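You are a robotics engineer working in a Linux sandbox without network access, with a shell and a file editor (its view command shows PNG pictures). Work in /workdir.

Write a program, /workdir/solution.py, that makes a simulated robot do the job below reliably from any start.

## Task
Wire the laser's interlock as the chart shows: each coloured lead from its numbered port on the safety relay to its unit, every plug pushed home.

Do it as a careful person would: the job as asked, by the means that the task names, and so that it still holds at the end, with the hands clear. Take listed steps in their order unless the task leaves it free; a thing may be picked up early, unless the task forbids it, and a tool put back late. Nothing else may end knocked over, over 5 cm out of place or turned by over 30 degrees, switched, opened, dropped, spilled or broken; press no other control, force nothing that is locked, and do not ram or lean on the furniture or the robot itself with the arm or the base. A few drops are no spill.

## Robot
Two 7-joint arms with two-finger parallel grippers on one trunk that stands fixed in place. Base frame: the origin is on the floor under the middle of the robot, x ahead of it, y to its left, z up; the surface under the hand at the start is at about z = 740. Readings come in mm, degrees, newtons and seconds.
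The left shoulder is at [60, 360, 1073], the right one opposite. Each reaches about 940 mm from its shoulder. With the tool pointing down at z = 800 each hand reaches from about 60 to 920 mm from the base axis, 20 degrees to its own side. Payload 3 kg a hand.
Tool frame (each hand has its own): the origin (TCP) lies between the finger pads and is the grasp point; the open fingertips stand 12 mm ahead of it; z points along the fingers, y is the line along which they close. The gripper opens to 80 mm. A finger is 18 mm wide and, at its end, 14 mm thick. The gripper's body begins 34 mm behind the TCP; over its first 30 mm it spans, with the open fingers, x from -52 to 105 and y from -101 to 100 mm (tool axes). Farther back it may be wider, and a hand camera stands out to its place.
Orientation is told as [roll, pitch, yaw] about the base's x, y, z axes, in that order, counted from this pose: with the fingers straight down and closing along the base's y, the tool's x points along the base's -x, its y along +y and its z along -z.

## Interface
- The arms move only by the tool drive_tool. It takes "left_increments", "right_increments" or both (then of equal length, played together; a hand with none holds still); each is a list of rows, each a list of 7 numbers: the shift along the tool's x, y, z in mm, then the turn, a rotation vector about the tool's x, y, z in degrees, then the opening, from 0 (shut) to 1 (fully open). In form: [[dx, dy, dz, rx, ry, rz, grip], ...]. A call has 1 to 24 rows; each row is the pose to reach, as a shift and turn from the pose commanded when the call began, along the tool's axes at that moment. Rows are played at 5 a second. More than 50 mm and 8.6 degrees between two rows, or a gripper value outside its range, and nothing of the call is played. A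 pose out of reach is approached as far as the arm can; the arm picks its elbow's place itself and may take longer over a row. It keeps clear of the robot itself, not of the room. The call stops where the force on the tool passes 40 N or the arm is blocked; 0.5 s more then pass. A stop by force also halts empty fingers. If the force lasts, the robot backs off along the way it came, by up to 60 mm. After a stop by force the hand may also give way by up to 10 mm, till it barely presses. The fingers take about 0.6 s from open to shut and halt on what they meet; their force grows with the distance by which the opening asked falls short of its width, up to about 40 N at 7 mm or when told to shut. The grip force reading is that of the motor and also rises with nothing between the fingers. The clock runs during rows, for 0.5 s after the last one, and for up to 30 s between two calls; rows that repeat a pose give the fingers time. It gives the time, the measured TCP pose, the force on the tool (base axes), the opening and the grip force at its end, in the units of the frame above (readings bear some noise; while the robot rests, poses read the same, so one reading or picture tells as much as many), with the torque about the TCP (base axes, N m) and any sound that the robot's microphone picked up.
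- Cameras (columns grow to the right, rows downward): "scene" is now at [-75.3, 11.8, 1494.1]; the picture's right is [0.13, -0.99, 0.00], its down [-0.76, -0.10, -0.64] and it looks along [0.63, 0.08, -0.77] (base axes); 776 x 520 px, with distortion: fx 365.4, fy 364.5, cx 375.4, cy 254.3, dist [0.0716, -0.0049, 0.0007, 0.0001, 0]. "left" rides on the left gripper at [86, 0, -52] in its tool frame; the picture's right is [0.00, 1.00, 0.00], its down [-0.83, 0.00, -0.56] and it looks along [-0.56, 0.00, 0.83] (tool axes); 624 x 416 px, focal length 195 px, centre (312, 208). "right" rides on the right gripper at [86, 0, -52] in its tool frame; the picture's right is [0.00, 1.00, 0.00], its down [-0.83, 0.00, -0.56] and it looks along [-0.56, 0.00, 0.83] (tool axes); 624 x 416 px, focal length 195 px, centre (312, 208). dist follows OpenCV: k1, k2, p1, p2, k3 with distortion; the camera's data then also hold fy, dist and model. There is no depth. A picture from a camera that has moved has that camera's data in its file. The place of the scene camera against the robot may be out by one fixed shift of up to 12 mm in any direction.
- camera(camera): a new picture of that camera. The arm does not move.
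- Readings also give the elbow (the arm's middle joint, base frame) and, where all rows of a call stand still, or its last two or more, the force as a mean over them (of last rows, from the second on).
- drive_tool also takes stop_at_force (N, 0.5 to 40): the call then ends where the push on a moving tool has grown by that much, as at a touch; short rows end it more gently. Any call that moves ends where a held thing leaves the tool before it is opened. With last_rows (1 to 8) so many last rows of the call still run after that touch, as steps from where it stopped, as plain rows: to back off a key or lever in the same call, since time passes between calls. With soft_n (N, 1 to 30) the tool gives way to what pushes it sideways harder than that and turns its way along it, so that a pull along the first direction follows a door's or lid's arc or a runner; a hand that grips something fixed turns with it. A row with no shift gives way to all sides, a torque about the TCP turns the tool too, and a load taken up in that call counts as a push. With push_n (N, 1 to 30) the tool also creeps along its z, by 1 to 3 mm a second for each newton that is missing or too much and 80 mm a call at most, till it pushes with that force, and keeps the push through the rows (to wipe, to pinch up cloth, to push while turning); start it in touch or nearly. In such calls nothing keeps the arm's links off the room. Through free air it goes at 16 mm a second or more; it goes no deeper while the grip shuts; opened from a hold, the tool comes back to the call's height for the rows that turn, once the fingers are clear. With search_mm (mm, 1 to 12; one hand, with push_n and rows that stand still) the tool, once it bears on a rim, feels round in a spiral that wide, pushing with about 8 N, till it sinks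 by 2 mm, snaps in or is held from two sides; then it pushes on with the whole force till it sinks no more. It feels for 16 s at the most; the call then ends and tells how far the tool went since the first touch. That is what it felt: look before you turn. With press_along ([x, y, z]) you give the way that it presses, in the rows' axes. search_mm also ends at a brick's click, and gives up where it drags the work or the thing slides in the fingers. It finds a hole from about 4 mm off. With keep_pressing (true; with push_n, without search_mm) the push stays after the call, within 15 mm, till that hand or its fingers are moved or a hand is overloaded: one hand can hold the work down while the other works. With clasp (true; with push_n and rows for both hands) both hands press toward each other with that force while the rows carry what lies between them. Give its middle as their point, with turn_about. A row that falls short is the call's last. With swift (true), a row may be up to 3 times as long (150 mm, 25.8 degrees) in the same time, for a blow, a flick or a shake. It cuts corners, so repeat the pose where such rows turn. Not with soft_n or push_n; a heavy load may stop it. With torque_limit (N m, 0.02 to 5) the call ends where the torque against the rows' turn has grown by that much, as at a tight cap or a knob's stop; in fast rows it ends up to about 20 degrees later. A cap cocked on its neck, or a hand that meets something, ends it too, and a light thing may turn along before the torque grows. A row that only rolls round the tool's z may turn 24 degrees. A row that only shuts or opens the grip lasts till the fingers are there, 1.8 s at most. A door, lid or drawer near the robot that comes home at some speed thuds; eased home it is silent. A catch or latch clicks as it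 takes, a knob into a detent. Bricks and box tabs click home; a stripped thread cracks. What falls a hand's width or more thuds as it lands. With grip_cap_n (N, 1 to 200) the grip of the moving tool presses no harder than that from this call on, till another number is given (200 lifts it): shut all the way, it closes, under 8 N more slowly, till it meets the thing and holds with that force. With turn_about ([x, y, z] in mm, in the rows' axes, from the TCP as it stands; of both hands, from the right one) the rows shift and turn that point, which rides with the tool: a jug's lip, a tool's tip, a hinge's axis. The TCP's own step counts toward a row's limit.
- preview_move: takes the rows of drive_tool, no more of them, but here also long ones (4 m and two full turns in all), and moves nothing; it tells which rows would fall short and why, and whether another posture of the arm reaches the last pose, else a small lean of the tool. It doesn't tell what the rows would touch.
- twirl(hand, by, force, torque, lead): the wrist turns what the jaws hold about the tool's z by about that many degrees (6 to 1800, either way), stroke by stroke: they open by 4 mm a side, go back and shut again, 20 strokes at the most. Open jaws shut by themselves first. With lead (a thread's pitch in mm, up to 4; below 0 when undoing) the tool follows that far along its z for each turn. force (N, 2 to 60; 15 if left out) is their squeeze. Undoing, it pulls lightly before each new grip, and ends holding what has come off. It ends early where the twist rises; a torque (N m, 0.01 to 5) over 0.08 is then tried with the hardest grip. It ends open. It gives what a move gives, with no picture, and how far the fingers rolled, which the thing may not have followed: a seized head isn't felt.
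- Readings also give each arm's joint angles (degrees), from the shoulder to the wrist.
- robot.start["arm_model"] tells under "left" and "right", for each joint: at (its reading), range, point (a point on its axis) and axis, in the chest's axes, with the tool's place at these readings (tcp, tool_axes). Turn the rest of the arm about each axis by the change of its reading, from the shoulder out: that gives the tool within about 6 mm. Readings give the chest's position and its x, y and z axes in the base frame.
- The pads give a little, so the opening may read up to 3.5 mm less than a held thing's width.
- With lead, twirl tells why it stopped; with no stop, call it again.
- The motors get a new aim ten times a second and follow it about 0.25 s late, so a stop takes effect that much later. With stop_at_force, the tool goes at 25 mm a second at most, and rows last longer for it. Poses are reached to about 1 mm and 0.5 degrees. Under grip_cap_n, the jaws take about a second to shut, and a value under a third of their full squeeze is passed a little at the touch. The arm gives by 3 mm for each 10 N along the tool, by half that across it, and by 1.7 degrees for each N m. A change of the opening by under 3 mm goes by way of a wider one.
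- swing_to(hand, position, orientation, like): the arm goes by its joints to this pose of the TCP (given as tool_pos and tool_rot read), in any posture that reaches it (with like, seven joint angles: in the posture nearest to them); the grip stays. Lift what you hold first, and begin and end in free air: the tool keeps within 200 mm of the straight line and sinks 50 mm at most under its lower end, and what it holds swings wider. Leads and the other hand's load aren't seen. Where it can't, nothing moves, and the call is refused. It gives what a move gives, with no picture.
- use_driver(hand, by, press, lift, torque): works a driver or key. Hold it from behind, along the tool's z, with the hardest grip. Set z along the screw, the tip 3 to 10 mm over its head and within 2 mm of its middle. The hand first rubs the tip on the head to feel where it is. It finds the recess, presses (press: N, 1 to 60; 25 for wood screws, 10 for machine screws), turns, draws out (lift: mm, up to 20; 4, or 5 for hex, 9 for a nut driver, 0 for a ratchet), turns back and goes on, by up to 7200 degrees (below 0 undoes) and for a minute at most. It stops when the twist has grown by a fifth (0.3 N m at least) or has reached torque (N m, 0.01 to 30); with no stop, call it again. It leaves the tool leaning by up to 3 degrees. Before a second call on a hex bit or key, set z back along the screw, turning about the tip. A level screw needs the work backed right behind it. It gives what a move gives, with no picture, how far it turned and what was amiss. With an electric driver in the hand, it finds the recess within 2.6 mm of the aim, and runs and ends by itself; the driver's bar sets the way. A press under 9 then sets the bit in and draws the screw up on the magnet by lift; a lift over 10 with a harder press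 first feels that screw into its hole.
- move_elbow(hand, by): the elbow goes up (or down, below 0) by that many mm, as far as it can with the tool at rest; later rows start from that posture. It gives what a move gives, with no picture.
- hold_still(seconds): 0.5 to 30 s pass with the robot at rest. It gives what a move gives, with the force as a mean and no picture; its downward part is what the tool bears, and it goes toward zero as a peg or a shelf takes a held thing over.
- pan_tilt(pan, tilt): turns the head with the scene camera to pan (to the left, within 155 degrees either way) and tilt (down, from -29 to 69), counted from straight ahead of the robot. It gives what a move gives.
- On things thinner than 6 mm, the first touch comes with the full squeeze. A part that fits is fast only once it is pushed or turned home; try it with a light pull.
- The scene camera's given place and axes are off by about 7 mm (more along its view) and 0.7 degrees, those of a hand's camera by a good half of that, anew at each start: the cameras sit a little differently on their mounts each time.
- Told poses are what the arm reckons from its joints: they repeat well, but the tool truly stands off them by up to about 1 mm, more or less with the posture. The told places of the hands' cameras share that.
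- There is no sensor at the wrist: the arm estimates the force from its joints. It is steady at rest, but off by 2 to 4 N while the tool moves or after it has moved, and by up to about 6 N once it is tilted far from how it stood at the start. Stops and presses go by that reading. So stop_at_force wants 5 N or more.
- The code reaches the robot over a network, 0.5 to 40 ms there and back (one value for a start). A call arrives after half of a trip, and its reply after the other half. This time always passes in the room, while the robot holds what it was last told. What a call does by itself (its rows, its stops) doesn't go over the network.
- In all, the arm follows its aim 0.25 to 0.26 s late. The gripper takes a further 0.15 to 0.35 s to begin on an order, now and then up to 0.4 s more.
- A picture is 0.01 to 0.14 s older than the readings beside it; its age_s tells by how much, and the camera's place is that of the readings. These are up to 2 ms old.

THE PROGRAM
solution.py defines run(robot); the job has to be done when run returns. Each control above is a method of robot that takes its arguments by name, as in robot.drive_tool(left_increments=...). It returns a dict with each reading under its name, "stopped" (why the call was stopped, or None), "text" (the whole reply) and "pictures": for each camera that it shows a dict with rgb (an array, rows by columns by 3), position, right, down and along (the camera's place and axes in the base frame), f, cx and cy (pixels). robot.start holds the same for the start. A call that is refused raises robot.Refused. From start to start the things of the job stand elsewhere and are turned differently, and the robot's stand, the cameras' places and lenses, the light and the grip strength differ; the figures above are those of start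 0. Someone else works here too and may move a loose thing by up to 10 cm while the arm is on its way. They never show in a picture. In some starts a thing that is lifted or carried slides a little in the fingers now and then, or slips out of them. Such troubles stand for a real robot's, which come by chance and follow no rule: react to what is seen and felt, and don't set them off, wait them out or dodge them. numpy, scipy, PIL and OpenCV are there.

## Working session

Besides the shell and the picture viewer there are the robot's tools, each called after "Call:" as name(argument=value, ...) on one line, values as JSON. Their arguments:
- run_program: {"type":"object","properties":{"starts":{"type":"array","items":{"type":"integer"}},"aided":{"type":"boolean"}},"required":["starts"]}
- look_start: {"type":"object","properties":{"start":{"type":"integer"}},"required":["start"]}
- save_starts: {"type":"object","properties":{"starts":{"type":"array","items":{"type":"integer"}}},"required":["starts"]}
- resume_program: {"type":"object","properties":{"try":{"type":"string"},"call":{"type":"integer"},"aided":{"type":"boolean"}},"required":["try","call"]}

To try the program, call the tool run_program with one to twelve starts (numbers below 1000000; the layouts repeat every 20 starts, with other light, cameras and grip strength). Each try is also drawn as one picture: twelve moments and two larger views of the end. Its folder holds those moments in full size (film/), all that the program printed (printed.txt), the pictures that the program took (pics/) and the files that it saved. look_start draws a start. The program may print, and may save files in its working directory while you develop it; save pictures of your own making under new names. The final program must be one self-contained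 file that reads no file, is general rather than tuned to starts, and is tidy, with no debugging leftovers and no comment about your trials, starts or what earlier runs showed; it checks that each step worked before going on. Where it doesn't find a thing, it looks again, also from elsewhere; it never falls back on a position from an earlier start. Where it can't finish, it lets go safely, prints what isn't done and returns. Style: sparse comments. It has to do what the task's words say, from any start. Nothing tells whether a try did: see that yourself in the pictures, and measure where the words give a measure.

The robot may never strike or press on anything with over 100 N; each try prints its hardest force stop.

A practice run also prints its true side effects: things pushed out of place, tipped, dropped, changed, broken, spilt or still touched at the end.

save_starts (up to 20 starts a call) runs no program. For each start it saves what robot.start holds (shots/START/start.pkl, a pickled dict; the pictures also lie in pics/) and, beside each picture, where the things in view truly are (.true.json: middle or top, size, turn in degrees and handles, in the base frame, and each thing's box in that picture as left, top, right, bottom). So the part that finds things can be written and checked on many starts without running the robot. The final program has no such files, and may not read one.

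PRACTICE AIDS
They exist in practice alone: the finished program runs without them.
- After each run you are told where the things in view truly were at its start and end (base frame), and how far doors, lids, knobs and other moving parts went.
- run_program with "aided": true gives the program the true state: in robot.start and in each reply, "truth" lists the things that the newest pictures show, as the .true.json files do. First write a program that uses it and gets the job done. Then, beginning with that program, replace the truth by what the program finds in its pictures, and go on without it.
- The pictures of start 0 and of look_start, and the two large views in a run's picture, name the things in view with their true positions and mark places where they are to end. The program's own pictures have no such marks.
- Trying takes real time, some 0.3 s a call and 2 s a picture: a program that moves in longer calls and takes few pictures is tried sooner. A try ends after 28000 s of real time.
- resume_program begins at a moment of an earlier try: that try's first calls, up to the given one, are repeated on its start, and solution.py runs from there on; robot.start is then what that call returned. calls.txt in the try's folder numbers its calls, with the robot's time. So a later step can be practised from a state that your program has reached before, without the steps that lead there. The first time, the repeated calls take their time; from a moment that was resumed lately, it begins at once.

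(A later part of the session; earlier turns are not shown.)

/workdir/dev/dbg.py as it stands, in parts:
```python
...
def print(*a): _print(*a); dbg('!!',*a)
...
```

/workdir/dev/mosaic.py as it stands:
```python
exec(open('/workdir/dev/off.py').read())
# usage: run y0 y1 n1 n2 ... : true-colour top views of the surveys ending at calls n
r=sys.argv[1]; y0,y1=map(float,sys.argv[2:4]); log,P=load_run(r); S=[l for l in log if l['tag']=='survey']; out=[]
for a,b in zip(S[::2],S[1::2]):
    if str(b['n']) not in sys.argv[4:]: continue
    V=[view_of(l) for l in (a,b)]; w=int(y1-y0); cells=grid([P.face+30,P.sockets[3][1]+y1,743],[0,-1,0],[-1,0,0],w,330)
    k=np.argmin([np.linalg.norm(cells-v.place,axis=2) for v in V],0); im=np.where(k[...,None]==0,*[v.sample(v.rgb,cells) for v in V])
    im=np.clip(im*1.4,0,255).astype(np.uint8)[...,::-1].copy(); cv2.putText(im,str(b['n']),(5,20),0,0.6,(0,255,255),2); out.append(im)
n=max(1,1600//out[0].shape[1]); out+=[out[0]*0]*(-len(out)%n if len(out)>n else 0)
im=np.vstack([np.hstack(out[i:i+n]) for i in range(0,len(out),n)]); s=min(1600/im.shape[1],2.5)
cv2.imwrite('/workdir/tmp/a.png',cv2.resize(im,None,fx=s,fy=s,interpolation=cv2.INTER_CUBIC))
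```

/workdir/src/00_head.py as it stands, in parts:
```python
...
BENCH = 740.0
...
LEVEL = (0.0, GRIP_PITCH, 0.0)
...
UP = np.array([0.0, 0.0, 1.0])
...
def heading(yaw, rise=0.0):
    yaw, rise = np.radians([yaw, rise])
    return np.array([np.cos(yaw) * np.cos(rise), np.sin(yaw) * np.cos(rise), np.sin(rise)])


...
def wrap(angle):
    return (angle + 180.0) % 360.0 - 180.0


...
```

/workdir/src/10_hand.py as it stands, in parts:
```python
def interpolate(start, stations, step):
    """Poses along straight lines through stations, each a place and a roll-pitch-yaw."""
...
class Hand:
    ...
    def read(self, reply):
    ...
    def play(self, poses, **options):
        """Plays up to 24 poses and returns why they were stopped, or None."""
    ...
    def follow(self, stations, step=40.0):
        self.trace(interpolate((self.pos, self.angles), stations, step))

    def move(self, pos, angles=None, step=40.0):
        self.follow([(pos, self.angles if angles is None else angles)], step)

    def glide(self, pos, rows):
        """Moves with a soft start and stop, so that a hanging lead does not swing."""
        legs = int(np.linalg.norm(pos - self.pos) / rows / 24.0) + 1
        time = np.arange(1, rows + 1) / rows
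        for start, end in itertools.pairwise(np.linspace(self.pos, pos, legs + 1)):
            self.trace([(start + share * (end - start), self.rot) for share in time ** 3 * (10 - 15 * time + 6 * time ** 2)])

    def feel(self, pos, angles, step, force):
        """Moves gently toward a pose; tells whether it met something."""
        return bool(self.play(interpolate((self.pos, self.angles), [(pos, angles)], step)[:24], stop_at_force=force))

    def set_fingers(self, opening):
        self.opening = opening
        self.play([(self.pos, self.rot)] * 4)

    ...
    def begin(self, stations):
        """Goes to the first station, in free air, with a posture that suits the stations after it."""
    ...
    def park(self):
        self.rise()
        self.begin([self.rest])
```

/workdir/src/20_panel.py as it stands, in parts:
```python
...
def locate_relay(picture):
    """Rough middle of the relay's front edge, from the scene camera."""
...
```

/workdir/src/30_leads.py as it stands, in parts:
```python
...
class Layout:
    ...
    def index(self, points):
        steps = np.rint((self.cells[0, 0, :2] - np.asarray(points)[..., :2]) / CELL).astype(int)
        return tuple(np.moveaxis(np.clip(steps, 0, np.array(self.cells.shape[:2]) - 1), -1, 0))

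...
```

```bash
cd /workdir; for r in 014_start21 014_start30 012_start7; do echo $r; grep "SEE\|MOVE\|!!" runs/$r/dbg.txt | cut -c1-240 | head -8; done
```

```text
014_start21
 51   79 SEE {'red': [(-72, -32, 19), (-174, 76, 33)], 'orange': [(-145, 343, 22), (-101, 232, 21)], 'green': [(-113, -161, -32), (-167, -260, -32)], 'blue': [(-92, 16, 0), (-116, -98, 1)], 'white': [(-37, -322, 20), (5, -435, 18)]} {'green
 51   79 MOVE left red [-174.7   76.     7.3] 34 -> unit of port 2 hoist 163 grip 0.0 cpu 0.3
 88  143 SEE {'red': [(-189, 139, -45)], 'orange': [(-100, 232, 22), (-145, 343, 21)], 'green': [(-113, -161, -32), (-167, -260, -33)], 'blue': [(-92, 16, 1), (-116, -98, 1)], 'white': [(-37, -322, 20), (7, -435, 17)]} {'orange': {'red'}, '
 88  143 MOVE left red [-189.9  139.     7.3] -45 -> port 2  grip 0.0 cpu 0.2
121  194 SEE {'orange': [(-145, 344, 22), (-99, 232, 21)], 'green': [(-167, -260, -32), (-113, -162, -32)], 'blue': [(-92, 16, 0), (-116, -98, 0)], 'white': [(-37, -322, 20), (6, -435, 18)]} {'orange': {'red'}, 'green': {'blue'}, 'blue': {'
121  194 MOVE right white [   6.1 -435.1    7.3] 19 -> port 4 hoist 3 grip 2.0 cpu 0.2
123  199 !! REFUSED swing_to it found no way there; nothing moved
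143  231 !! the white plug sits badly in the fingers
014_start30
 50   72 SEE {'red': [(-75, 50, -1), (-74, 170, -1)], 'orange': [(-110, 235, -6), (-97, 355, -6)], 'green': [(-75, -64, -31), (-159, -141, -24)], 'blue': [(-73, 15, 0), (-78, -104, 0)], 'white': [(-60, -327, -3), (-64, -447, -2)]} {'blue': 
 50   72 MOVE left red [-74.9 170.9   7.3] -1 -> unit of port 2 hoist 165 grip 0.0 cpu 0.3
 87  134 SEE {'red': [(-161, 135, -41)], 'orange': [(-97, 355, -6), (-110, 236, -6)], 'green': [(-75, -65, -30), (-159, -141, -24)], 'blue': [(-74, 15, 0), (-78, -104, 0)], 'white': [(-60, -327, -2), (-65, -447, -2)]} {'orange': {'red'}, 'b
 87  134 MOVE left red [-161.8  135.2    7.3] -41 -> port 2  grip 0.0 cpu 0.2
120  186 SEE {'orange': [(-98, 355, -6), (-110, 235, -7)], 'green': [(-75, -64, -31), (-159, -141, -25)], 'blue': [(-78, -104, 0), (-75, 15, 0)], 'white': [(-60, -327, -3), (-65, -447, -2)]} {'orange': {'red'}, 'blue': {'green'}} parks 1
120  186 MOVE left green [-159.9 -141.5    7.3] -26 -> [-105.   433.2   45. ] hoist 533 grip 1.3 cpu 0.3
153  247 SEE {'orange': [(-98, 355, -5), (-111, 235, -7)], 'green': [(-154, 437, -17)], 'blue': [(-78, -105, 0), (-76, 15, -1)], 'white': [(-60, -327, -3), (-64, -447, -1)]} {'orange': {'red'}} parks 0
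153  247 MOVE right blue [ -78.5 -105.2    7.3] 0 -> unit of port 5 hoist -259 grip 0.0 cpu 0.2
012_start7
 39   63 SEE {'red': [(-107, 59, 20), (-145, 175, 16)], 'orange': [(-205, 102, -26), (-151, 242, -11)], 'green': [(-107, -161, 15), (-75, -276, 12)], 'blue': [(-92, 3, 3), (-82, -117, 3)], 'white': [(-81, -330, 10), (-104, -212, 10)]} {'red
 39   63 MOVE left orange [-206.   102.2    7.3] -27 -> [-105.   272.3   45. ] hoist 372 grip 0.0 cpu 0.4
 65  110 SEE {'red': [(-145, 174, 16), (-107, 58, 20)], 'orange': [(-175, 372, 19), (-103, 268, 14)], 'green': [(-107, -161, 15), (-75, -276, 12)], 'blue': [(-92, 2, 4), (-82, -117, 4)], 'white': [(-82, -331, 9), (-105, -213, 10)]} {'white'
 65  110 MOVE left red [-145.   175.     7.3] 17 -> unit of port 2  grip 0.0 cpu 0.2
 90  147 SEE {'red': [(-104, 71, -33)], 'orange': [(-175, 372, 19), (-104, 268, 16)], 'green': [(-107, -161, 14), (-75, -276, 13)], 'blue': [(-92, 2, 4), (-82, -117, 4)], 'white': [(-82, -331, 10), (-105, -212, 11)]} {'orange': ['red']} par
 90  147 MOVE left red [-104.8   71.2    7.3] -34 -> port 2  grip 0.0 cpu 0.2
115  186 SEE {'orange': [(-175, 372, 19), (-103, 267, 14)], 'green': [(-107, -161, 15), (-74, -276, 12)], 'blue': [(-92, 2, 4), (-82, -117, 4)], 'white': [(-81, -330, 9), (-104, -212, 11)]} {} parks 1
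115  186 MOVE right green [-107.8 -161.4    7.3] 15 -> [-105.  -427.7   45. ] hoist -527 grip 0.0 cpu 0.3
```

```bash
cd /workdir; grep "SEE\|MOVE\|!!" runs/014_start21/dbg.txt | cut -c1-300 | sed -n 9,14p; grep "SEE\|MOVE\|!!" runs/012_start7/dbg.txt | cut -c1-200 | sed -n 9,13p; python3 dev/mosaic.py 014_start30 100 700 153; cp tmp/a.png tmp/b.png; python3 - <<'E'
import cv2
a=cv2.imread('tmp/b.png'); cv2.imwrite('tmp/b.png',cv2.resize(a,None,fx=.5,fy=.5,interpolation=cv2.INTER_AREA))
E
```

```text
169  269 SEE {'orange': [(-145, 344, 22), (-100, 232, 21)], 'green': [(-117, -161, -28), (-167, -260, -32)], 'blue': [(-92, 16, 0), (-124, -99, 4)], 'white': [(-83, -34, 34), (-159, 48, 29)]} {'orange': {'red'}, 'green': {'white'}, 'blue': {'white'}} parks 1
169  269 MOVE left white [-159.3   48.9    7.3] 30 -> unit of port 4  grip 3.4 cpu 0.3
203  316 SEE {'orange': [(-145, 343, 21), (-100, 232, 21)], 'green': [(-167, -260, -32), (-117, -162, -28)], 'blue': [(-124, -99, 3), (-120, 12, 2)], 'white': [(-88, -21, -19)]} {'orange': {'red'}, 'green': {'blue'}, 'blue': {'white', 'green'}} parks 1
203  316 MOVE left white [-88.2 -21.8   7.3] -19 -> port 4  grip 1.3 cpu 0.2
236  367 SEE {'orange': [(-145, 343, 22), (-101, 232, 21)], 'green': [(-167, -260, -32), (-117, -162, -28)], 'blue': [(-124, -99, 3), (-114, 24, 9)]} {'orange': {'red'}, 'green': {'blue'}, 'blue': {'white', 'green'}} parks 1
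236  367 MOVE right green [-167.5 -260.4    7.3] -32 -> [-105.  -387.2   45. ] hoist -287 grip 0.0 cpu 1.3
141  231 SEE {'orange': [(-176, 372, 19), (-104, 267, 14)], 'green': [(-175, -530, -21), (-102, -424, -14)], 'blue': [(-92, 2, 4), (-82, -117, 4)], 'white': [(-82, -331, 12), (-104, -212, 11)]} {} par
141  231 MOVE left blue [ -82.1 -117.6    7.3] 5 -> [-105.  -147.7   45. ] hoist -47 grip 0.0 cpu 0.2
167  279 SEE {'orange': [(-176, 372, 19), (-104, 268, 14)], 'green': [(-176, -530, -20), (-103, -424, -14)], 'blue': [(-143, -138, -16)], 'white': [(-82, -331, 12), (-104, -212, 11)]} {} parks 0
167  279 MOVE right green [-103.1 -424.7    7.3] -14 -> [-105.  -467.7   45. ] hoist -567 grip 0.0 cpu 0.2
194  326 SEE {'orange': [(-175, 372, 19), (-103, 267, 14)], 'green': [(-105, -464, -14), (-174, -581, -29)], 'blue': [(-143, -138, -16)], 'white': [(-82, -331, 12), (-104, -212, 11)]} {} parks 0
```

View /workdir/tmp/b.png

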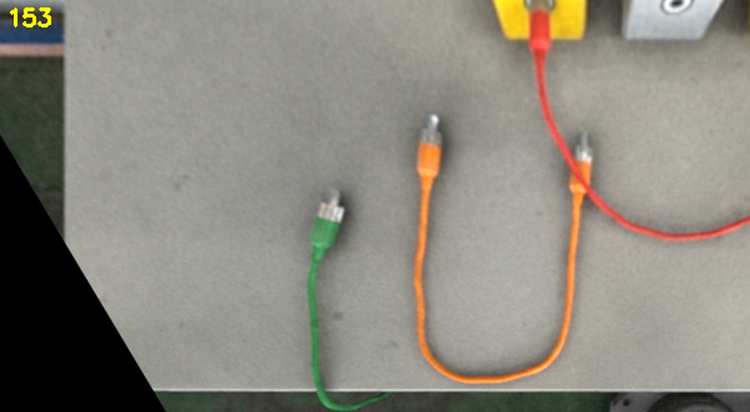

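```bash
cd /workdir; cat > solution.py <<'E'
import numpy as np
def run(robot):
    for k in range(2):
        r=robot.camera(camera='scene'); print([(t['name'],t['centre'],t['yaw'],t.get('tilt')) for t in r['truth'] if t['name'].startswith(('white','green'))])
        robot.hold_still(seconds=1.0)
E
grep -n "" runs/014_start30/dbg.txt | sed -n '/MOVE left green/,+4p' | cut -c1-150 | head -6; sed -n 133,144p runs/014_start30/calls.txt
```

```text
33:120  186 MOVE left green [-159.9 -141.5    7.3] -26 -> [-105.   433.2   45. ] hoist 533 grip 1.3 cpu 0.3
34:123  196    swing left [500.  -47.7 980. ] max x 552 (ends 499 500) min z 972
35:129  201    close [-160.1 -141.4    7.3] [-25.5   0. ] best 1.5 [  0.  -25.  -25.5] 21.0 1.5 truth [(array([-0.3,  0.8, -0.3]), -25.0, 90)]
36:134  207    play l {'stop_at_force': 8} [-162.2 -140.4   17. ] F [-1.4  1.3  0.3] gap 20.4 []
37:135  209    play l {} [-162.  -140.6   17.2] F [-0.2 -1.5 -1.2] gap 13.6 []
62:222  356 MOVE left green [-154.8  437.2    7.3] -17 -> port 1 hoist -26 grip 0.0 cpu 0.2
133 205.1 s drive_tool
134 206.8 s drive_tool
135 208.6 s drive_tool
136 212.4 s drive_tool
137 215.8 s drive_tool
138 221.1 s drive_tool
139 226.4 s drive_tool
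140 228.1 s drive_tool
141 231.9 s drive_tool
142 234.3 s drive_tool
143 235.9 s drive_tool
144 237.2 s drive_tool
```

Call:
resume_program(try="014_start36", call=70, aided=true)

```text
start 36: the program crashed; ended at 115 s after 1 calls; force stops 0; side effects: il white lead a is still touched; picture: runs/018_start36/film.png
truly, at the start (base frame, mm): green lead middle [519.0, -24.0, 742.0]; green plug middle [627.0, 45.0, 747.0], turned -85.0 degrees; green plug middle [637.0, -74.0, 747.0], turned -85.0 degrees; red lead middle [584.0, 220.0, 744.0]; red plug middle [698.0, 279.0, 747.0], turned -90.0 degrees; red plug middle [696.0, 158.0, 747.0], turned -91.0 degrees; orange lead middle [551.0, 409.0, 743.0]; orange plug middle [674.0, 445.0, 747.0], turned -102.0 degrees; orange plug middle [650.0, 327.0, 747.0], turned -102.0 degrees; white lead middle [615.0, -184.0, 743.0]; white plug middle [732.0, -132.0, 747.0], turned -94.0 degrees; white plug middle [723.0, -252.0, 747.0], turned -94.0 degrees; blue lead middle [623.0, 135.0, 743.0]; blue plug middle [729.0, 207.0, 747.0], turned -84.0 degrees; blue plug middle [741.0, 88.0, 747.0], turned -84.0 degrees
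truly, at the end (base frame, mm): green lead middle [519.0, -24.0, 742.0]; green plug middle [627.0, 45.0, 747.0], turned -85.0 degrees; green plug middle [637.0, -74.0, 747.0], turned -85.0 degrees; red lead middle [584.0, 220.0, 744.0]; red plug middle [698.0, 279.0, 747.0], turned -90.0 degrees; red plug middle [696.0, 158.0, 747.0], turned -91.0 degrees; orange lead middle [551.0, 409.0, 743.0]; orange plug middle [674.0, 445.0, 747.0], turned -102.0 degrees; orange plug middle [650.0, 327.0, 747.0], turned -102.0 degrees; white lead middle [539.0, -178.0, 700.0]; white plug middle [695.0, -172.0, 777.0], turned -90.0 degrees; white plug middle [513.0, -177.0, 522.0], turned -176.0 degrees; blue lead middle [623.0, 135.0, 743.0]; blue plug middle [729.0, 207.0, 747.0], turned -84.0 degrees; blue plug middle [741.0, 88.0, 747.0], turned -84.0 degrees; wiring chart middle [1082.0, 35.0, 873.0], turned -96.0 degrees
Traceback (most recent call last):
  File "solution.py", line 4, in run
    r=robot.camera(camera='scene'); print([(t['name'],t['centre'],t['yaw'],t.get('tilt')) for t in r['truth'] if t['name'].startswith(('white','green'))])
                                                                  ~^^^^^^^
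KeyError: 'yaw'
```

```bash
cd /workdir; cat > dev/exp6d.py <<'E'
import time
np.set_printoptions(precision=0,suppress=True,linewidth=200)
def tp(truth,c): return [(np.array(t['centre'],float),wrap(t.get('yaw',0)+90),t.get('tilt')) for t in truth if t['name']==c+' plug']
def run(robot):
    global Arm
    Arm=lambda *a:None
    h=Hand(robot,SIDE); h.opening=0.0
    P=lambda d,y,z:np.array([F-d,Y+y,BENCH+z])
    for k in range(8):
        r=robot.camera(camera='scene')
        print([(p-P(0,0,0),round(a),t) for p,a,t in tp(r['truth'],COL) if np.linalg.norm(p-h.pos)>30],h.pos-P(0,0,0))
        time.sleep(0.08)
E
grep PANEL runs/014_start30/dbg.txt | cut -c1-40; (cat src/00_head.py src/10_hand.py dev/exp6d.py; echo "SIDE,COL,F,Y='right','white',794.3,94.0") > solution.py
```

```text
 42   60 PANEL 694.9 93.8 [-1.1 -1.7  2.
```

Call:
resume_program(try="014_start36", call=69, aided=true)

```text
start 36: the program ran to its end; ended at 113 s after 8 calls; force stops 0; side effects: il white lead a is still touched; picture: runs/019_start36/film.png
truly, at the start (base frame, mm): green lead middle [519.0, -24.0, 742.0]; green plug middle [627.0, 45.0, 747.0], turned -85.0 degrees; green plug middle [637.0, -74.0, 747.0], turned -85.0 degrees; red lead middle [584.0, 220.0, 744.0]; red plug middle [698.0, 279.0, 747.0], turned -90.0 degrees; red plug middle [696.0, 158.0, 747.0], turned -91.0 degrees; orange lead middle [551.0, 409.0, 743.0]; orange plug middle [674.0, 445.0, 747.0], turned -102.0 degrees; orange plug middle [650.0, 327.0, 747.0], turned -102.0 degrees; white lead middle [615.0, -184.0, 743.0]; white plug middle [732.0, -132.0, 747.0], turned -94.0 degrees; white plug middle [723.0, -252.0, 747.0], turned -94.0 degrees; blue lead middle [623.0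, 135.0, 743.0]; blue plug middle [729.0, 207.0, 747.0], turned -84.0 degrees; blue plug middle [741.0, 88.0, 747.0], turned -84.0 degrees
truly, at the end (base frame, mm): green lead middle [519.0, -24.0, 742.0]; green plug middle [627.0, 45.0, 747.0], turned -85.0 degrees; green plug middle [637.0, -74.0, 747.0], turned -85.0 degrees; red lead middle [584.0, 220.0, 744.0]; red plug middle [698.0, 279.0, 747.0], turned -90.0 degrees; red plug middle [696.0, 158.0, 747.0], turned -91.0 degrees; orange lead middle [551.0, 409.0, 743.0]; orange plug middle [674.0, 445.0, 747.0], turned -102.0 degrees; orange plug middle [650.0, 327.0, 747.0], turned -102.0 degrees; white lead middle [677.0, -284.0, 960.0]; white plug middle [717.0, -273.0, 1121.0], turned -90.0 degrees; white plug middle [740.0, -325.0, 767.0], turned 115.0 degrees; blue lead middle [623.0, 135.0, 743.0]; blue plug middle [729.0, 207.0, 747.0], turned -84.0 degrees; blue plug middle [741.0, 88.0, 747.0], turned -84.0 degrees
[(array([-212., -481.,   41.]), -157, 21)] [ -85. -367.  390.]
[(array([-237., -405.,   28.]), -174, 15)] [ -85. -367.  390.]
[(array([-231., -326.,   29.]), -179, 9)] [ -85. -367.  390.]
[(array([-207., -255.,   32.]), 171, 20)] [ -85. -367.  390.]
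[(array([-163., -227.,   40.]), 169, 17)] [ -85. -367.  390.]
[(array([-120., -244.,   30.]), 177, 20)] [ -85. -367.  390.]
[(array([ -91., -298.,   28.]), -167, 20)] [ -85. -367.  390.]
[(array([ -56., -402.,   27.]), -155, 26)] [ -85. -367.  390.]
```

```bash
cd /workdir; cat > dev/exp7.py <<'E'
import time, random
np.set_printoptions(precision=0,suppress=True,linewidth=200)
def tp(truth,c): return [(np.array(t['centre'],float),wrap(t.get('yaw',0)+90),t.get('tilt')) for t in truth if t['name']==c+' plug']
def run(robot):
    f=open('exp.txt','w')
    def dbg(*a): f.write(' '.join(map(str,a))+'\n'); f.flush()
    H=[Hand(robot,'left'),Hand(robot,'right')]
    for h in H: h.park()
    robot.pan_tilt(pan=0,tilt=50)
    r=robot.camera(camera='scene'); x,y=locate_relay(r['pictures']['scene'])-[10,0]; F,Y=round((x+5)/50)*50-5,round((y+5)/50)*50-5
    P=lambda d,y,z:np.array([F-d,y,BENCH+z]); rnd=random.Random(int(robot.start['left_tool_pos'][0]*10))
    first=r['truth']
    def far(h,c):
        r=robot.camera(camera='scene'); Q=[p for p in tp(r['truth'],c) if np.linalg.norm(p[0]-h.pos)>30]
        return Q[0] if Q else None
    def swing(h,c):
        out=[]
        for k in range(4):
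            q=far(h,c); out+=[q[0]] if q else []; time.sleep(0.2)
        return (np.ptp(out,axis=0)/2)[:2].round().astype(int).tolist() if len(out)>2 else None
    for h,c,side,ys in ((H[1],'white',1,Y-560),(H[0],'orange',-1,Y+470)):
      try:
        robot.pan_tilt(pan=-25*side,tilt=48)
        Q=sorted(tp(first,c),key=lambda p:side*p[0][1]); p,a,_=Q[0]; q=Q[1]
        g=p-5*heading(a); g[2]=756
        S=[([F-250,g[1],1000],(0,0,0)),(g+[0,0,60],(0,-25,a)),(g,(0,-25,a)),(P(20,q[0][1],440),LEVEL),(P(150,ys+side*100,330),LEVEL),(P(42,ys,49),LEVEL)]
        h.begin(S); h.opening=26
        h.follow([S[1],(g+[0,0,15],(0,-25,a))]); h.feel(g,(0,-25,a),3,8); h.set_fingers(0)
        for n in range(6):
            L,D=rnd.choice(LIFTS),rnd.choice(LANDS); fd=F-q[0][0]; fy=q[0][1]; d=np.clip(fd-70,20,140)
            S=[(h.pos+25*UP,h.angles),(P(max(F-h.pos[0],100),h.pos[1],88),LEVEL)]
            if L==0: h.follow(S+[(P(95,fy,355),LEVEL)],27.); h.glide(P(95,fy,440),14)
            if L==1: h.follow(S+[(P(95,fy,440),LEVEL)],27.)
            if L==2: h.follow(S+[(P(d,fy,300),LEVEL),(P(d,fy,440),LEVEL)],27.)
            if L==3: h.follow(S+[(P(d,fy,300),LEVEL)],27.); h.glide(P(d,fy,440),8)
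            if L==4: h.follow(S+[(P(d,fy,330),LEVEL)],27.); h.move(P(d,fy,440),step=45.)
            s=swing(h,c); d0=rnd.choice([85,85,20]); ly=ys+side*100
            h.glide(P(d0,ly,440),int(np.clip(8+abs(ly-fy)/22,10,24)))
            if D==0: h.glide(P(d0,ly,390),6); h.follow([(P(d0+55,ly,310),LEVEL),(P(105,ys,90),LEVEL),(P(105,ys,45),LEVEL)],27.)
            if D==1: h.follow([(P(d0+65,ly,320),LEVEL),(P(105,ys,90),LEVEL),(P(105,ys,45),LEVEL)],27.)
            if D==2: h.follow([(P(d0,ly,400),LEVEL),(P(d0+55,ly,310),LEVEL),(P(105,ys,90),LEVEL),(P(105,ys,45),LEVEL)],27.)
            if D==3: h.follow([(P(d0+35,ly,310),LEVEL),(P(105,ys,90),LEVEL),(P(105,ys,45),LEVEL)],40.)
            q2=far(h,c)
            dbg(c,n,'L',L,'fd',round(fd),'swing',s,'D',D,d0,q2 and (round(F-q2[0][0]-d0),round(side*(q2[0][1]-ly)),round(q2[0][2]-740),round(side*q2[1])))
            if q2 is None or q2[0][2]<735: q=(P(170,ly,0),0,0)
            else: q=q2
        h.move(P(120,ys,17),step=8); h.set_fingers(28); h.move(h.pos+[0,0,60]); h.park()
      except Trouble as e:
        dbg(c,e); h.set_fingers(28); h.park()
LIFTS,LANDS=[0,1,2,3,4],[1,2,3]
E
cat src/00_head.py src/10_hand.py src/20_panel.py dev/exp7.py > solution.py
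```

```text
(no output)
```

Call:
run_program(starts=[0,3,8,10,13,16], aided=true)

```text
start 0: the program ran to its end; ended at 190 s after 130 calls; force stops 0; side effects: none; picture: runs/020_start0/film.png
truly, at the start (base frame, mm): green lead middle [382.0, -32.0, 743.0]; green plug middle [502.0, 11.0, 747.0], turned -98.0 degrees; green plug middle [485.0, -107.0, 747.0], turned -98.0 degrees; red lead middle [435.0, 242.0, 743.0]; red plug middle [527.0, 331.0, 747.0], turned -74.0 degrees; red plug middle [561.0, 216.0, 747.0], turned -74.0 degrees; orange lead middle [372.0, 377.0, 742.0]; orange plug middle [499.0, 397.0, 747.0], turned -109.0 degrees; orange plug middle [460.0, 284.0, 747.0], turned -109.0 degrees; white lead middle [476.0, -218.0, 743.0]; white plug middle [593.0, -165.0, 747.0], turned -93.0 degrees; white plug middle [586.0, -285.0, 747.0], turned -93.0 degrees; blue lead middle [471.0, 79.0, 743.0]; blue plug middle [580.0, 142.0, 747.0], turned -86.0 degrees; blue plug middle [589.0, 23.0, 747.0], turned -86.0 degrees
truly, at the end (base frame, mm): green lead middle [382.0, -32.0, 743.0]; green plug middle [502.0, 11.0, 747.0], turned -98.0 degrees; green plug middle [485.0, -107.0, 747.0], turned -98.0 degrees; red lead middle [435.0, 242.0, 743.0]; red plug middle [527.0, 331.0, 747.0], turned -74.0 degrees; red plug middle [561.0, 216.0, 747.0], turned -74.0 degrees; orange lead middle [423.0, 573.0, 744.0]; orange plug middle [531.0, 617.0, 748.0], turned -97.0 degrees; orange plug middle [542.0, 516.0, 747.0], turned -96.0 degrees; white lead middle [418.0, -367.0, 744.0]; white plug middle [530.0, -290.0, 747.0], turned -77.0 degrees; white plug middle [531.0, -416.0, 748.0], turned -85.0 degrees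; blue lead middle [471.0, 79.0, 743.0]; blue plug middle [580.0, 142.0, 747.0], turned -86.0 degrees; blue plug middle [589.0, 23.0, 747.0], turned -86.0 degrees

start 3: the program ran to its end; ended at 188 s after 126 calls; force stops 0; side effects: none; picture: runs/020_start3/film.png
truly, at the start (base frame, mm): green lead middle [524.0, -115.0, 743.0]; green plug middle [637.0, -55.0, 747.0], turned -90.0 degrees; green plug middle [637.0, -175.0, 747.0], turned -90.0 degrees; red lead middle [489.0, 181.0, 743.0]; red plug middle [587.0, 264.0, 747.0], turned -78.0 degrees; red plug middle [613.0, 147.0, 747.0], turned -78.0 degrees; orange lead middle [430.0, 325.0, 743.0]; orange plug middle [558.0, 331.0, 747.0], turned -115.0 degrees; orange plug middle [507.0, 222.0, 747.0], turned -115.0 degrees; white lead middle [546.0, -349.0, 743.0]; white plug middle [630.0, -252.0, 747.0], turned -69.0 degrees; white plug middle [673.0, -364.0, 747.0], turned -69.0 degrees; blue lead middle [534.0, 29.0, 743.0]; blue plug middle [640.0, 102.0, 747.0], turned -83.0 degrees; blue plug middle [654.0, -17.0, 747.0], turned -83.0 degrees
truly, at the end (base frame, mm): green lead middle [524.0, -115.0, 743.0]; green plug middle [637.0, -55.0, 747.0], turned -90.0 degrees; green plug middle [637.0, -175.0, 747.0], turned -90.0 degrees; red lead middle [489.0, 181.0, 743.0]; red plug middle [587.0, 264.0, 747.0], turned -78.0 degrees; red plug middle [613.0, 147.0, 747.0], turned -78.0 degrees; orange lead middle [450.0, 559.0, 744.0]; orange plug middle [582.0, 567.0, 748.0], turned -110.0 degrees; orange plug middle [522.0, 454.0, 747.0], turned -119.0 degrees; white lead middle [446.0, -447.0, 744.0]; white plug middle [522.0, -348.0, 747.0], turned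 -65.0 degrees; white plug middle [581.0, -468.0, 748.0], turned -76.0 degrees; blue lead middle [534.0, 29.0, 743.0]; blue plug middle [640.0, 102.0, 747.0], turned -83.0 degrees; blue plug middle [654.0, -17.0, 747.0], turned -83.0 degrees

start 8: the program ran to its end; ended at 194 s after 129 calls; force stops 0; side effects: none; picture: runs/020_start8/film.png
truly, at the start (base frame, mm): green lead middle [476.0, -194.0, 743.0]; green plug middle [564.0, -99.0, 747.0], turned -70.0 degrees; green plug middle [602.0, -217.0, 747.0], turned -72.0 degrees; red lead middle [497.0, 178.0, 743.0]; red plug middle [617.0, 223.0, 747.0], turned -97.0 degrees; red plug middle [602.0, 104.0, 747.0], turned -97.0 degrees; orange lead middle [519.0, 332.0, 743.0]; orange plug middle [621.0, 410.0, 747.0], turned -81.0 degrees; orange plug middle [640.0, 291.0, 747.0], turned -81.0 degrees; white lead middle [491.0, -358.0, 743.0]; white plug middle [600.0, -289.0, 747.0], turned -86.0 degrees; white plug middle [609.0, -409.0, 747.0], turned -86.0 degrees; blue lead middle [529.0, -53.0, 743.0]; blue plug middle [644.0, 4.0, 747.0], turned -92.0 degrees; blue plug middle [641.0, -116.0, 747.0], turned -91.0 degrees; wiring chart middle [944.0, 7.0, 873.0], turned -94.0 degrees
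truly, at the end (base frame, mm): green lead middle [476.0, -194.0, 743.0]; green plug middle [564.0, -99.0, 747.0], turned -70.0 degrees; green plug middle [602.0, -217.0, 747.0], turned -72.0 degrees; red lead middle [497.0, 178.0, 743.0]; red plug middle [617.0, 223.0, 747.0], turned -97.0 degrees; red plug middle [602.0, 104.0, 747.0], turned -97.0 degrees; orange lead middle [453.0, 495.0, 744.0]; orange plug middle [582.0, 518.0, 748.0], turned -105.0 degrees; orange plug middle [535.0, 393.0, 747.0], turned -117.0 degrees; white lead middle [444.0, -499.0, 743.0]; white plug middle [511.0, -387.0, 747.0], turned -57.0 degrees; white plug middle [581.0, -518.0, 748.0], turned -75.0 degrees; blue lead middle [529.0, -53.0, 743.0]; blue plug middle [644.0, 4.0, 747.0], turned -92.0 degrees; blue plug middle [641.0, -116.0, 747.0], turned -91.0 degrees

start 10: the program ran to its end; ended at 195 s after 129 calls; force stops 0; side effects: none; picture: runs/020_start10/film.png
truly, at the start (base frame, mm): green lead middle [487.0, 50.0, 745.0]; green plug middle [624.0, 28.0, 747.0], turned -121.0 degrees; green plug middle [539.0, -48.0, 747.0], turned -115.0 degrees; red lead middle [511.0, 207.0, 743.0]; red plug middle [625.0, 266.0, 747.0], turned -90.0 degrees; red plug middle [624.0, 146.0, 747.0], turned -90.0 degrees; orange lead middle [482.0, 402.0, 743.0]; orange plug middle [601.0, 450.0, 747.0], turned -96.0 degrees; orange plug middle [589.0, 331.0, 747.0], turned -96.0 degrees; white lead middle [524.0, -288.0, 743.0]; white plug middle [640.0, -232.0, 747.0], turned -92.0 degrees; white plug middle [635.0, -352.0, 747.0], turned -92.0 degrees; blue lead middle [511.0, 50.0, 743.0]; blue plug middle [627.0, 111.0, 747.0], turned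 -91.0 degrees; blue plug middle [621.0, -9.0, 747.0], turned -89.0 degrees
truly, at the end (base frame, mm): green lead middle [487.0, 50.0, 745.0]; green plug middle [624.0, 28.0, 747.0], turned -121.0 degrees; green plug middle [539.0, -48.0, 747.0], turned -115.0 degrees; red lead middle [511.0, 207.0, 743.0]; red plug middle [625.0, 266.0, 747.0], turned -90.0 degrees; red plug middle [624.0, 146.0, 747.0], turned -90.0 degrees; orange lead middle [431.0, 538.0, 743.0]; orange plug middle [582.0, 568.0, 748.0], turned -100.0 degrees; orange plug middle [450.0, 387.0, 747.0], turned -152.0 degrees; white lead middle [461.0, -402.0, 744.0]; white plug middle [554.0, -285.0, 747.0], turned -55.0 degrees; white plug middle [580.0, -464.0, 748.0], turned -88.0 degrees; blue lead middle [511.0, 50.0, 743.0]; blue plug middle [627.0, 111.0, 747.0], turned -91.0 degrees; blue plug middle [621.0, -9.0, 747.0], turned -89.0 degrees

start 13: the program ran to its end; ended at 190 s after 127 calls; force stops 0; side effects: none; picture: runs/020_start13/film.png
truly, at the start (base frame, mm): green lead middle [461.0, -62.0, 743.0]; green plug middle [589.0, -58.0, 747.0], turned -116.0 degrees; green plug middle [536.0, -166.0, 747.0], turned -116.0 degrees; red lead middle [473.0, 218.0, 743.0]; red plug middle [580.0, 286.0, 747.0], turned -88.0 degrees; red plug middle [592.0, 166.0, 747.0], turned -86.0 degrees; orange lead middle [462.0, 316.0, 745.0]; orange plug middle [587.0, 333.0, 747.0], turned -110.0 degrees; orange plug middle [549.0, 220.0, 747.0], turned -112.0 degrees; white lead middle [520.0, -387.0, 743.0]; white plug middle [586.0, -277.0, 747.0], turned -59.0 degrees; white plug middle [647.0, -380.0, 747.0], turned -59.0 degrees; blue lead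 middle [465.0, 67.0, 743.0]; blue plug middle [582.0, 120.0, 747.0], turned -93.0 degrees; blue plug middle [575.0, 0.0, 747.0], turned -93.0 degrees
truly, at the end (base frame, mm): green lead middle [461.0, -62.0, 743.0]; green plug middle [589.0, -58.0, 747.0], turned -116.0 degrees; green plug middle [536.0, -166.0, 747.0], turned -116.0 degrees; red lead middle [473.0, 218.0, 743.0]; red plug middle [580.0, 286.0, 747.0], turned -88.0 degrees; red plug middle [592.0, 166.0, 747.0], turned -86.0 degrees; orange lead middle [410.0, 539.0, 744.0]; orange plug middle [532.0, 568.0, 748.0], turned -103.0 degrees; orange plug middle [510.0, 463.0, 747.0], turned -103.0 degrees; white lead middle [398.0, -448.0, 744.0]; white plug middle [476.0, -345.0, 747.0], turned -62.0 degrees; white plug middle [530.0, -467.0, 748.0], turned -74.0 degrees; blue lead middle [465.0, 67.0, 743.0]; blue plug middle [582.0, 120.0, 747.0], turned -93.0 degrees; blue plug middle [575.0, 0.0, 747.0], turned -93.0 degrees

start 16: the program ran to its end; ended at 190 s after 128 calls; force stops 0; side effects: none; picture: runs/020_start16/film.png
truly, at the start (base frame, mm): green lead middle [519.0, -24.0, 742.0]; green plug middle [627.0, 46.0, 747.0], turned -85.0 degrees; green plug middle [637.0, -74.0, 747.0], turned -85.0 degrees; red lead middle [584.0, 220.0, 744.0]; red plug middle [698.0, 279.0, 747.0], turned -90.0 degrees; red plug middle [696.0, 158.0, 747.0], turned -91.0 degrees; orange lead middle [551.0, 409.0, 743.0]; orange plug middle [674.0, 445.0, 747.0], turned -102.0 degrees; orange plug middle [650.0, 327.0, 747.0], turned -102.0 degrees; white lead middle [615.0, -184.0, 743.0]; white plug middle [732.0, -132.0, 747.0], turned -94.0 degrees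; white plug middle [724.0, -252.0, 747.0], turned -94.0 degrees; blue lead middle [622.0, 136.0, 743.0]; blue plug middle [729.0, 207.0, 747.0], turned -84.0 degrees; blue plug middle [741.0, 88.0, 747.0], turned -84.0 degrees
truly, at the end (base frame, mm): green lead middle [519.0, -24.0, 742.0]; green plug middle [627.0, 46.0, 747.0], turned -85.0 degrees; green plug middle [637.0, -74.0, 747.0], turned -85.0 degrees; red lead middle [584.0, 220.0, 744.0]; red plug middle [698.0, 279.0, 747.0], turned -90.0 degrees; red plug middle [696.0, 158.0, 747.0], turned -91.0 degrees; orange lead middle [519.0, 559.0, 668.0]; orange plug middle [660.0, 558.0, 747.0], turned 103.0 degrees; orange plug middle [505.0, 561.0, 481.0], turned 175.0 degrees; white lead middle [560.0, -435.0, 744.0]; white plug middle [657.0, -345.0, 747.0], turned -68.0 degrees; white plug middle [682.0, -467.0, 748.0], turned -78.0 degrees; blue lead middle [622.0, 136.0, 743.0]; blue plug middle [729.0, 207.0, 747.0], turned -84.0 degrees; blue plug middle [741.0, 88.0, 747.0], turned -84.0 degrees
```

```bash
cd /workdir; echo LIFT; cat runs/020_*/exp.txt | awk '{print $4,$6,$8 $9}' | sort -k1,1n -k2,2n | awk '{a[$1]=a[$1] " " $2 ":" $3} END{for(k in a) print k, a[k]}' | sort; echo LAND;  cat runs/020_*/exp.txt | sed 's/.* D //; s/, /,/g' | sort | awk '{a[$1 " " $2]=a[$1 " " $2] " " $3} END{for(k in a) print k, a[k]}' | sort; cat runs/020_start16/exp.txt
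```

```text
LIFT
0  58:[4,28] 106:[25,74] 111:[28,14] 114:[33,2] 132:[20,8] 134:[32,8] 137:[14,12] 145:[10,6] 153:[19,22] 160:[19,20] 161:[14,20] 166:[15,19] 168:[13,28] 175:[11,34] 177:[10,28] 183:[6,30]
1  59:[34,12] 110:[56,26] 118:[52,29] 123:[52,16] 126:[59,20] 170:[101,16] 170:[15,30] 171:[19,48] 173:[24,46] 182:[6,40] 188:[8,18] 202:[28,48]
2  55:[50,4] 91:[22,20] 95:[14,18] 96:[28,8] 125:[38,20] 141:[29,10] 141:[37,28] 148:[34,39] 152:[37,34] 166:[30,42] 169:[26,41] 169:[30,37] 185:[28,10] 204:[22,34] 239:[20,50]
3  52:[52,14] 55:[30,17] 62:[36,26] 63:[40,18] 65:[36,18] 95:[25,5] 96:[24,9] 119:[19,9] 121:[36,14] 156:[28,27] 164:[30,32] 169:[24,12] 174:[31,30]
4  95:[16,14] 106:[25,12] 117:[28,14] 141:[16,12] 144:[38,24] 159:[26,26] 166:[20,26] 166:[28,39] 168:[27,36] 173:[30,45] 174:[22,32] 176:[8,12] 181:[24,34] 182:[19,28] 182:[34,47] 187:[24,35]
LAND
1 20  (103,2,7,12) (112,-3,7,6) (114,7,7,14) (115,2,7,15) (121,7,7,17) (124,-22,7,9) (184,72,7,52) (254,-73,-219,85) (91,12,7,12) (94,7,7,12) (98,27,7,17) (99,24,7,17)
1 85  (117,41,7,48) (160,78,7,69) (211,-70,-220,86) (79,7,7,24) (81,16,7,29) (83,16,7,32) (85,14,7,25) (86,8,7,28) (88,11,7,30) (88,11,7,34) (88,17,7,25) (89,20,7,32) (90,18,7,32) (92,19,7,34) (96,25,7,37) (97,12,7,28) (97,23,7,36) (97,34,7,37) (98,15,7,35)
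2 20  (101,-9,7,6) (121,7,7,16) (38,40,7,11) (42,23,7,6) (71,71,7,24) (75,25,7,17) (75,50,7,20) (90,104,7,36)
2 85  (11,16,7,11) (154,103,7,69) (30,25,7,13) (56,81,7,39) (74,22,7,31) (74,25,7,24) (81,17,7,28) (81,8,7,21) (83,0,7,22) (84,19,7,31) (84,28,7,33) (84,34,7,34) (88,6,7,21) (89,9,7,29) (99,28,7,37)
3 20  (105,-19,7,4) (106,12,7,15) (83,-1,7,8) (86,9,7,9) (97,0,7,9)
3 85  (102,33,7,39) (52,73,7,35) (53,20,7,24) (56,23,7,23) (63,5,7,23) (67,14,7,22) (68,19,7,27) (71,8,7,21) (75,21,7,27) (76,24,7,30) (81,40,7,35) (84,43,7,35) (91,42,7,39)
white 0 L 3 fd 63 swing [40, 18] D 3 85 (52, 73, 7, 35)
white 1 L 0 fd 137 swing [14, 12] D 3 85 (76, 24, 7, 30)
white 2 L 0 fd 161 swing [14, 20] D 3 85 (63, 5, 7, 23)
white 3 L 2 fd 148 swing [34, 39] D 1 85 (86, 8, 7, 28)
white 4 L 1 fd 171 swing [19, 48] D 2 20 (75, 25, 7, 17)
white 5 L 4 fd 95 swing [16, 14] D 3 85 (53, 20, 7, 24)
orange 0 L 0 fd 145 swing [10, 6] D 1 20 (121, 7, 7, 17)
orange 1 L 4 fd 141 swing [16, 12] D 1 20 (184, 72, 7, 52)
orange 2 L 2 fd 204 swing [22, 34] D 1 85 (85, 14, 7, 25)
orange 3 L 1 fd 170 swing [15, 30] D 1 85 (90, 18, 7, 32)
orange 4 L 0 fd 175 swing [11, 34] D 1 20 (98, 27, 7, 17)
orange 5 L 1 fd 118 swing [52, 29] D 1 20 (254, -73, -219, 85)
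```

```bash
cd /workdir; python3 - <<'E'
s=open('dev/exp7.py').read()
a=s.index("        for n in range(6):"); b=s.index("            q2=far(h,c)")
s=s[:a]+'''        for n in range(24):
            D=rnd.choice(LANDS); fd=F-q[0][0]; fy=q[0][1]; L=0; s=0
            S=[(h.pos+25*UP,h.angles),(P(max(F-h.pos[0],100),h.pos[1],88),LEVEL)]
            h.follow(S+[(P(95,fy,345),LEVEL)],27.); h.glide(P(95,fy,445),12)
            d0=60; ly=ys+side*100
            h.glide(P(d0,ly,445),int(np.clip(8+abs(ly-fy)/22,10,24)))
            step,back=D
            poses=interpolate((h.pos,h.angles),[(P(d0+back,ly,300),LEVEL)],step)+interpolate((P(d0+back,ly,300),LEVEL),[(P(85,ys,90),LEVEL),(P(85,ys,45),LEVEL)],30.)
            h.play(poses,**({'swift':True} if step>50 else {}))
            D='%d/%d'%D
'''+s[b:]
s=s.replace("LIFTS,LANDS=[0,1,2,3,4],[1,2,3]","LANDS=[(40,40),(49.9,25),(49.9,55),(80,30),(80,60)]")
open('dev/exp7b.py','w').write(s)
E
cat src/00_head.py src/10_hand.py src/20_panel.py dev/exp7b.py > solution.py
```

```text
(no output)
```

Call:
run_program(starts=[0,3,10,13], aided=true)

```text
start 0: the program ran to its end; ended at 614 s after 265 calls; force stops 0; side effects: none; picture: runs/021_start0/film.png
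truly, at the start (base frame, mm): green lead middle [382.0, -32.0, 743.0]; green plug middle [502.0, 11.0, 747.0], turned -98.0 degrees; green plug middle [485.0, -107.0, 747.0], turned -98.0 degrees; red lead middle [435.0, 242.0, 743.0]; red plug middle [527.0, 331.0, 747.0], turned -74.0 degrees; red plug middle [561.0, 216.0, 747.0], turned -74.0 degrees; orange lead middle [372.0, 377.0, 742.0]; orange plug middle [499.0, 397.0, 747.0], turned -109.0 degrees; orange plug middle [460.0, 284.0, 747.0], turned -109.0 degrees; white lead middle [476.0, -218.0, 743.0]; white plug middle [593.0, -165.0, 747.0], turned -93.0 degrees; white plug middle [586.0, -285.0, 747.0], turned -93.0 degrees; blue lead middle [471.0, 79.0, 743.0]; blue plug middle [580.0, 142.0, 747.0], turned -86.0 degrees; blue plug middle [589.0, 23.0, 747.0], turned -86.0 degrees
truly, at the end (base frame, mm): green lead middle [382.0, -32.0, 743.0]; green plug middle [502.0, 11.0, 747.0], turned -98.0 degrees; green plug middle [485.0, -107.0, 747.0], turned -98.0 degrees; red lead middle [435.0, 242.0, 743.0]; red plug middle [527.0, 331.0, 747.0], turned -74.0 degrees; red plug middle [561.0, 216.0, 747.0], turned -74.0 degrees; orange lead middle [409.0, 586.0, 744.0]; orange plug middle [532.0, 618.0, 748.0], turned -103.0 degrees; orange plug middle [504.0, 494.0, 747.0], turned -111.0 degrees; white lead middle [413.0, -382.0, 744.0]; white plug middle [513.0, -298.0, 747.0], turned -73.0 degrees; white plug middle [534.0, -418.0, 748.0], turned -80.0 degrees; blue lead middle [471.0, 79.0, 743.0]; blue plug middle [580.0, 142.0, 747.0], turned -86.0 degrees; blue plug middle [589.0, 23.0, 747.0], turned -86.0 degrees

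start 3: the program ran to its end; ended at 629 s after 273 calls; force stops 0; side effects: none; picture: runs/021_start3/film.png
truly, at the start (base frame, mm): green lead middle [524.0, -115.0, 743.0]; green plug middle [637.0, -55.0, 747.0], turned -90.0 degrees; green plug middle [637.0, -175.0, 747.0], turned -90.0 degrees; red lead middle [489.0, 181.0, 743.0]; red plug middle [587.0, 264.0, 747.0], turned -78.0 degrees; red plug middle [613.0, 147.0, 747.0], turned -78.0 degrees; orange lead middle [430.0, 325.0, 743.0]; orange plug middle [558.0, 331.0, 747.0], turned -115.0 degrees; orange plug middle [507.0, 222.0, 747.0], turned -115.0 degrees; white lead middle [546.0, -349.0, 743.0]; white plug middle [630.0, -252.0, 747.0], turned -69.0 degrees; white plug middle [673.0, -364.0, 747.0], turned -69.0 degrees; blue lead middle [534.0, 29.0, 743.0]; blue plug middle [640.0, 102.0, 747.0], turned -83.0 degrees; blue plug middle [654.0, -17.0, 747.0], turned -83.0 degrees
truly, at the end (base frame, mm): green lead middle [524.0, -115.0, 743.0]; green plug middle [637.0, -55.0, 747.0], turned -90.0 degrees; green plug middle [637.0, -175.0, 747.0], turned -90.0 degrees; red lead middle [489.0, 181.0, 743.0]; red plug middle [587.0, 264.0, 747.0], turned -78.0 degrees; red plug middle [613.0, 147.0, 747.0], turned -78.0 degrees; orange lead middle [495.0, 493.0, 743.0]; orange plug middle [586.0, 567.0, 747.0], turned -91.0 degrees; orange plug middle [626.0, 415.0, 747.0], turned -106.0 degrees; white lead middle [468.0, -399.0, 743.0]; white plug middle [564.0, -284.0, 747.0], turned -57.0 degrees; white plug middle [584.0, -464.0, 747.0], turned -89.0 degrees; blue lead middle [534.0, 29.0, 743.0]; blue plug middle [640.0, 102.0, 747.0], turned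 -83.0 degrees; blue plug middle [654.0, -17.0, 747.0], turned -83.0 degrees

start 10: the program ran to its end; ended at 620 s after 270 calls; force stops 0; side effects: none; picture: runs/021_start10/film.png
truly, at the start (base frame, mm): green lead middle [487.0, 50.0, 745.0]; green plug middle [624.0, 28.0, 747.0], turned -121.0 degrees; green plug middle [539.0, -48.0, 747.0], turned -115.0 degrees; red lead middle [511.0, 207.0, 743.0]; red plug middle [625.0, 266.0, 747.0], turned -90.0 degrees; red plug middle [624.0, 146.0, 747.0], turned -90.0 degrees; orange lead middle [482.0, 402.0, 743.0]; orange plug middle [601.0, 450.0, 747.0], turned -96.0 degrees; orange plug middle [589.0, 331.0, 747.0], turned -96.0 degrees; white lead middle [524.0, -288.0, 743.0]; white plug middle [640.0, -232.0, 747.0], turned -92.0 degrees; white plug middle [635.0, -352.0, 747.0], turned -92.0 degrees; blue lead middle [511.0, 50.0, 743.0]; blue plug middle [627.0, 111.0, 747.0], turned -91.0 degrees; blue plug middle [621.0, -9.0, 747.0], turned -89.0 degrees
truly, at the end (base frame, mm): green lead middle [487.0, 50.0, 745.0]; green plug middle [624.0, 28.0, 747.0], turned -121.0 degrees; green plug middle [539.0, -48.0, 747.0], turned -115.0 degrees; red lead middle [511.0, 207.0, 743.0]; red plug middle [625.0, 266.0, 747.0], turned -90.0 degrees; red plug middle [624.0, 146.0, 747.0], turned -90.0 degrees; orange lead middle [477.0, 516.0, 743.0]; orange plug middle [587.0, 567.0, 748.0], turned -96.0 degrees; orange plug middle [589.0, 425.0, 747.0], turned -112.0 degrees; white lead middle [478.0, -426.0, 743.0]; white plug middle [592.0, -353.0, 747.0], turned -78.0 degrees; white plug middle [588.0, -469.0, 748.0], turned -81.0 degrees; blue lead middle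 [511.0, 50.0, 743.0]; blue plug middle [627.0, 111.0, 747.0], turned -91.0 degrees; blue plug middle [621.0, -9.0, 747.0], turned -89.0 degrees

start 13: the program ran to its end; ended at 614 s after 265 calls; force stops 0; side effects: none; picture: runs/021_start13/film.png
truly, at the start (base frame, mm): green lead middle [461.0, -62.0, 743.0]; green plug middle [589.0, -58.0, 747.0], turned -116.0 degrees; green plug middle [536.0, -166.0, 747.0], turned -116.0 degrees; red lead middle [473.0, 218.0, 743.0]; red plug middle [580.0, 286.0, 747.0], turned -88.0 degrees; red plug middle [592.0, 166.0, 747.0], turned -86.0 degrees; orange lead middle [462.0, 316.0, 745.0]; orange plug middle [587.0, 333.0, 747.0], turned -110.0 degrees; orange plug middle [549.0, 220.0, 747.0], turned -112.0 degrees; white lead middle [520.0, -387.0, 743.0]; white plug middle [586.0, -277.0, 747.0], turned -59.0 degrees; white plug middle [647.0, -380.0, 747.0], turned -59.0 degrees; blue lead middle [465.0, 67.0, 743.0]; blue plug middle [582.0, 120.0, 747.0], turned -93.0 degrees; blue plug middle [575.0, 0.0, 747.0], turned -93.0 degrees
truly, at the end (base frame, mm): green lead middle [461.0, -62.0, 743.0]; green plug middle [589.0, -58.0, 747.0], turned -116.0 degrees; green plug middle [536.0, -166.0, 747.0], turned -116.0 degrees; red lead middle [473.0, 216.0, 743.0]; red plug middle [580.0, 286.0, 747.0], turned -87.0 degrees; red plug middle [591.0, 166.0, 747.0], turned -86.0 degrees; orange lead middle [414.0, 519.0, 744.0]; orange plug middle [533.0, 566.0, 748.0], turned -96.0 degrees; orange plug middle [515.0, 423.0, 747.0], turned -114.0 degrees; white lead middle [409.0, -434.0, 744.0]; white plug middle [499.0, -336.0, 747.0], turned -65.0 degrees;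 white plug middle [534.0, -468.0, 748.0], turned -78.0 degrees; blue lead middle [465.0, 67.0, 743.0]; blue plug middle [582.0, 120.0, 747.0], turned -93.0 degrees; blue plug middle [575.0, 0.0, 747.0], turned -93.0 degrees
```

```bash
cd /workdir; cat > tmp/ls.py <<'E'
import glob,re,sys,numpy as np,collections
R=collections.defaultdict(list)
for f in sum((glob.glob(f'runs/{r}_*/exp.txt') for r in sys.argv[1:]),[]):
    for l in open(f):
        m=re.search(r' D (\S+) (\d+) (.*)',l)
        if m: R[m[1]].append(eval(m[3]) or (999,0,0,0))
        else: print(f,l[:150])
for k,v in sorted(R.items()):
    v=np.array(v); med=np.median(v,0); d=np.hypot(*(v-med)[:,:2].T)
    print(k,len(v),'med',med,'p75 %.0f'%np.percentile(d,75),'out',[tuple(x) for x in v[d>45].tolist()])
E
python3 tmp/ls.py 021
```

```text
40/40 37 med [70. 23.  7. 26.] p75 44 out [(171, 144, 7, 77), (26, 42, 7, 22), (25, 41, 7, 23), (31, 53, 7, 26), (8, 75, 7, 28), (20, 45, 7, 18), (5, 55, 7, 20), (23, 70, 7, 27)]
49/25 38 med [70.5 31.5  7.  27. ] p75 51 out [(4, 70, 7, 23), (121, 41, 7, 46), (2, 32, 7, 15), (88, 77, 7, 45), (82, 97, 7, 47), (26, 72, 7, 28), (93, 79, 7, 47), (111, 80, 7, 53), (17, 4, 7, 6), (71, 83, 7, 42), (7, 51, 7, 20)]
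49/55 43 med [80. 16.  7. 27.] p75 19 out [(34, 35, 7, 25), (28, 24, 7, 20)]
80/30 38 med [73.  27.5  7.  29. ] p75 22 out [(15, 48, 7, 22), (33, 59, 7, 29)]
80/60 36 med [82. 22.  7. 28.] p75 25 out [(57, 60, 7, 33)]
```

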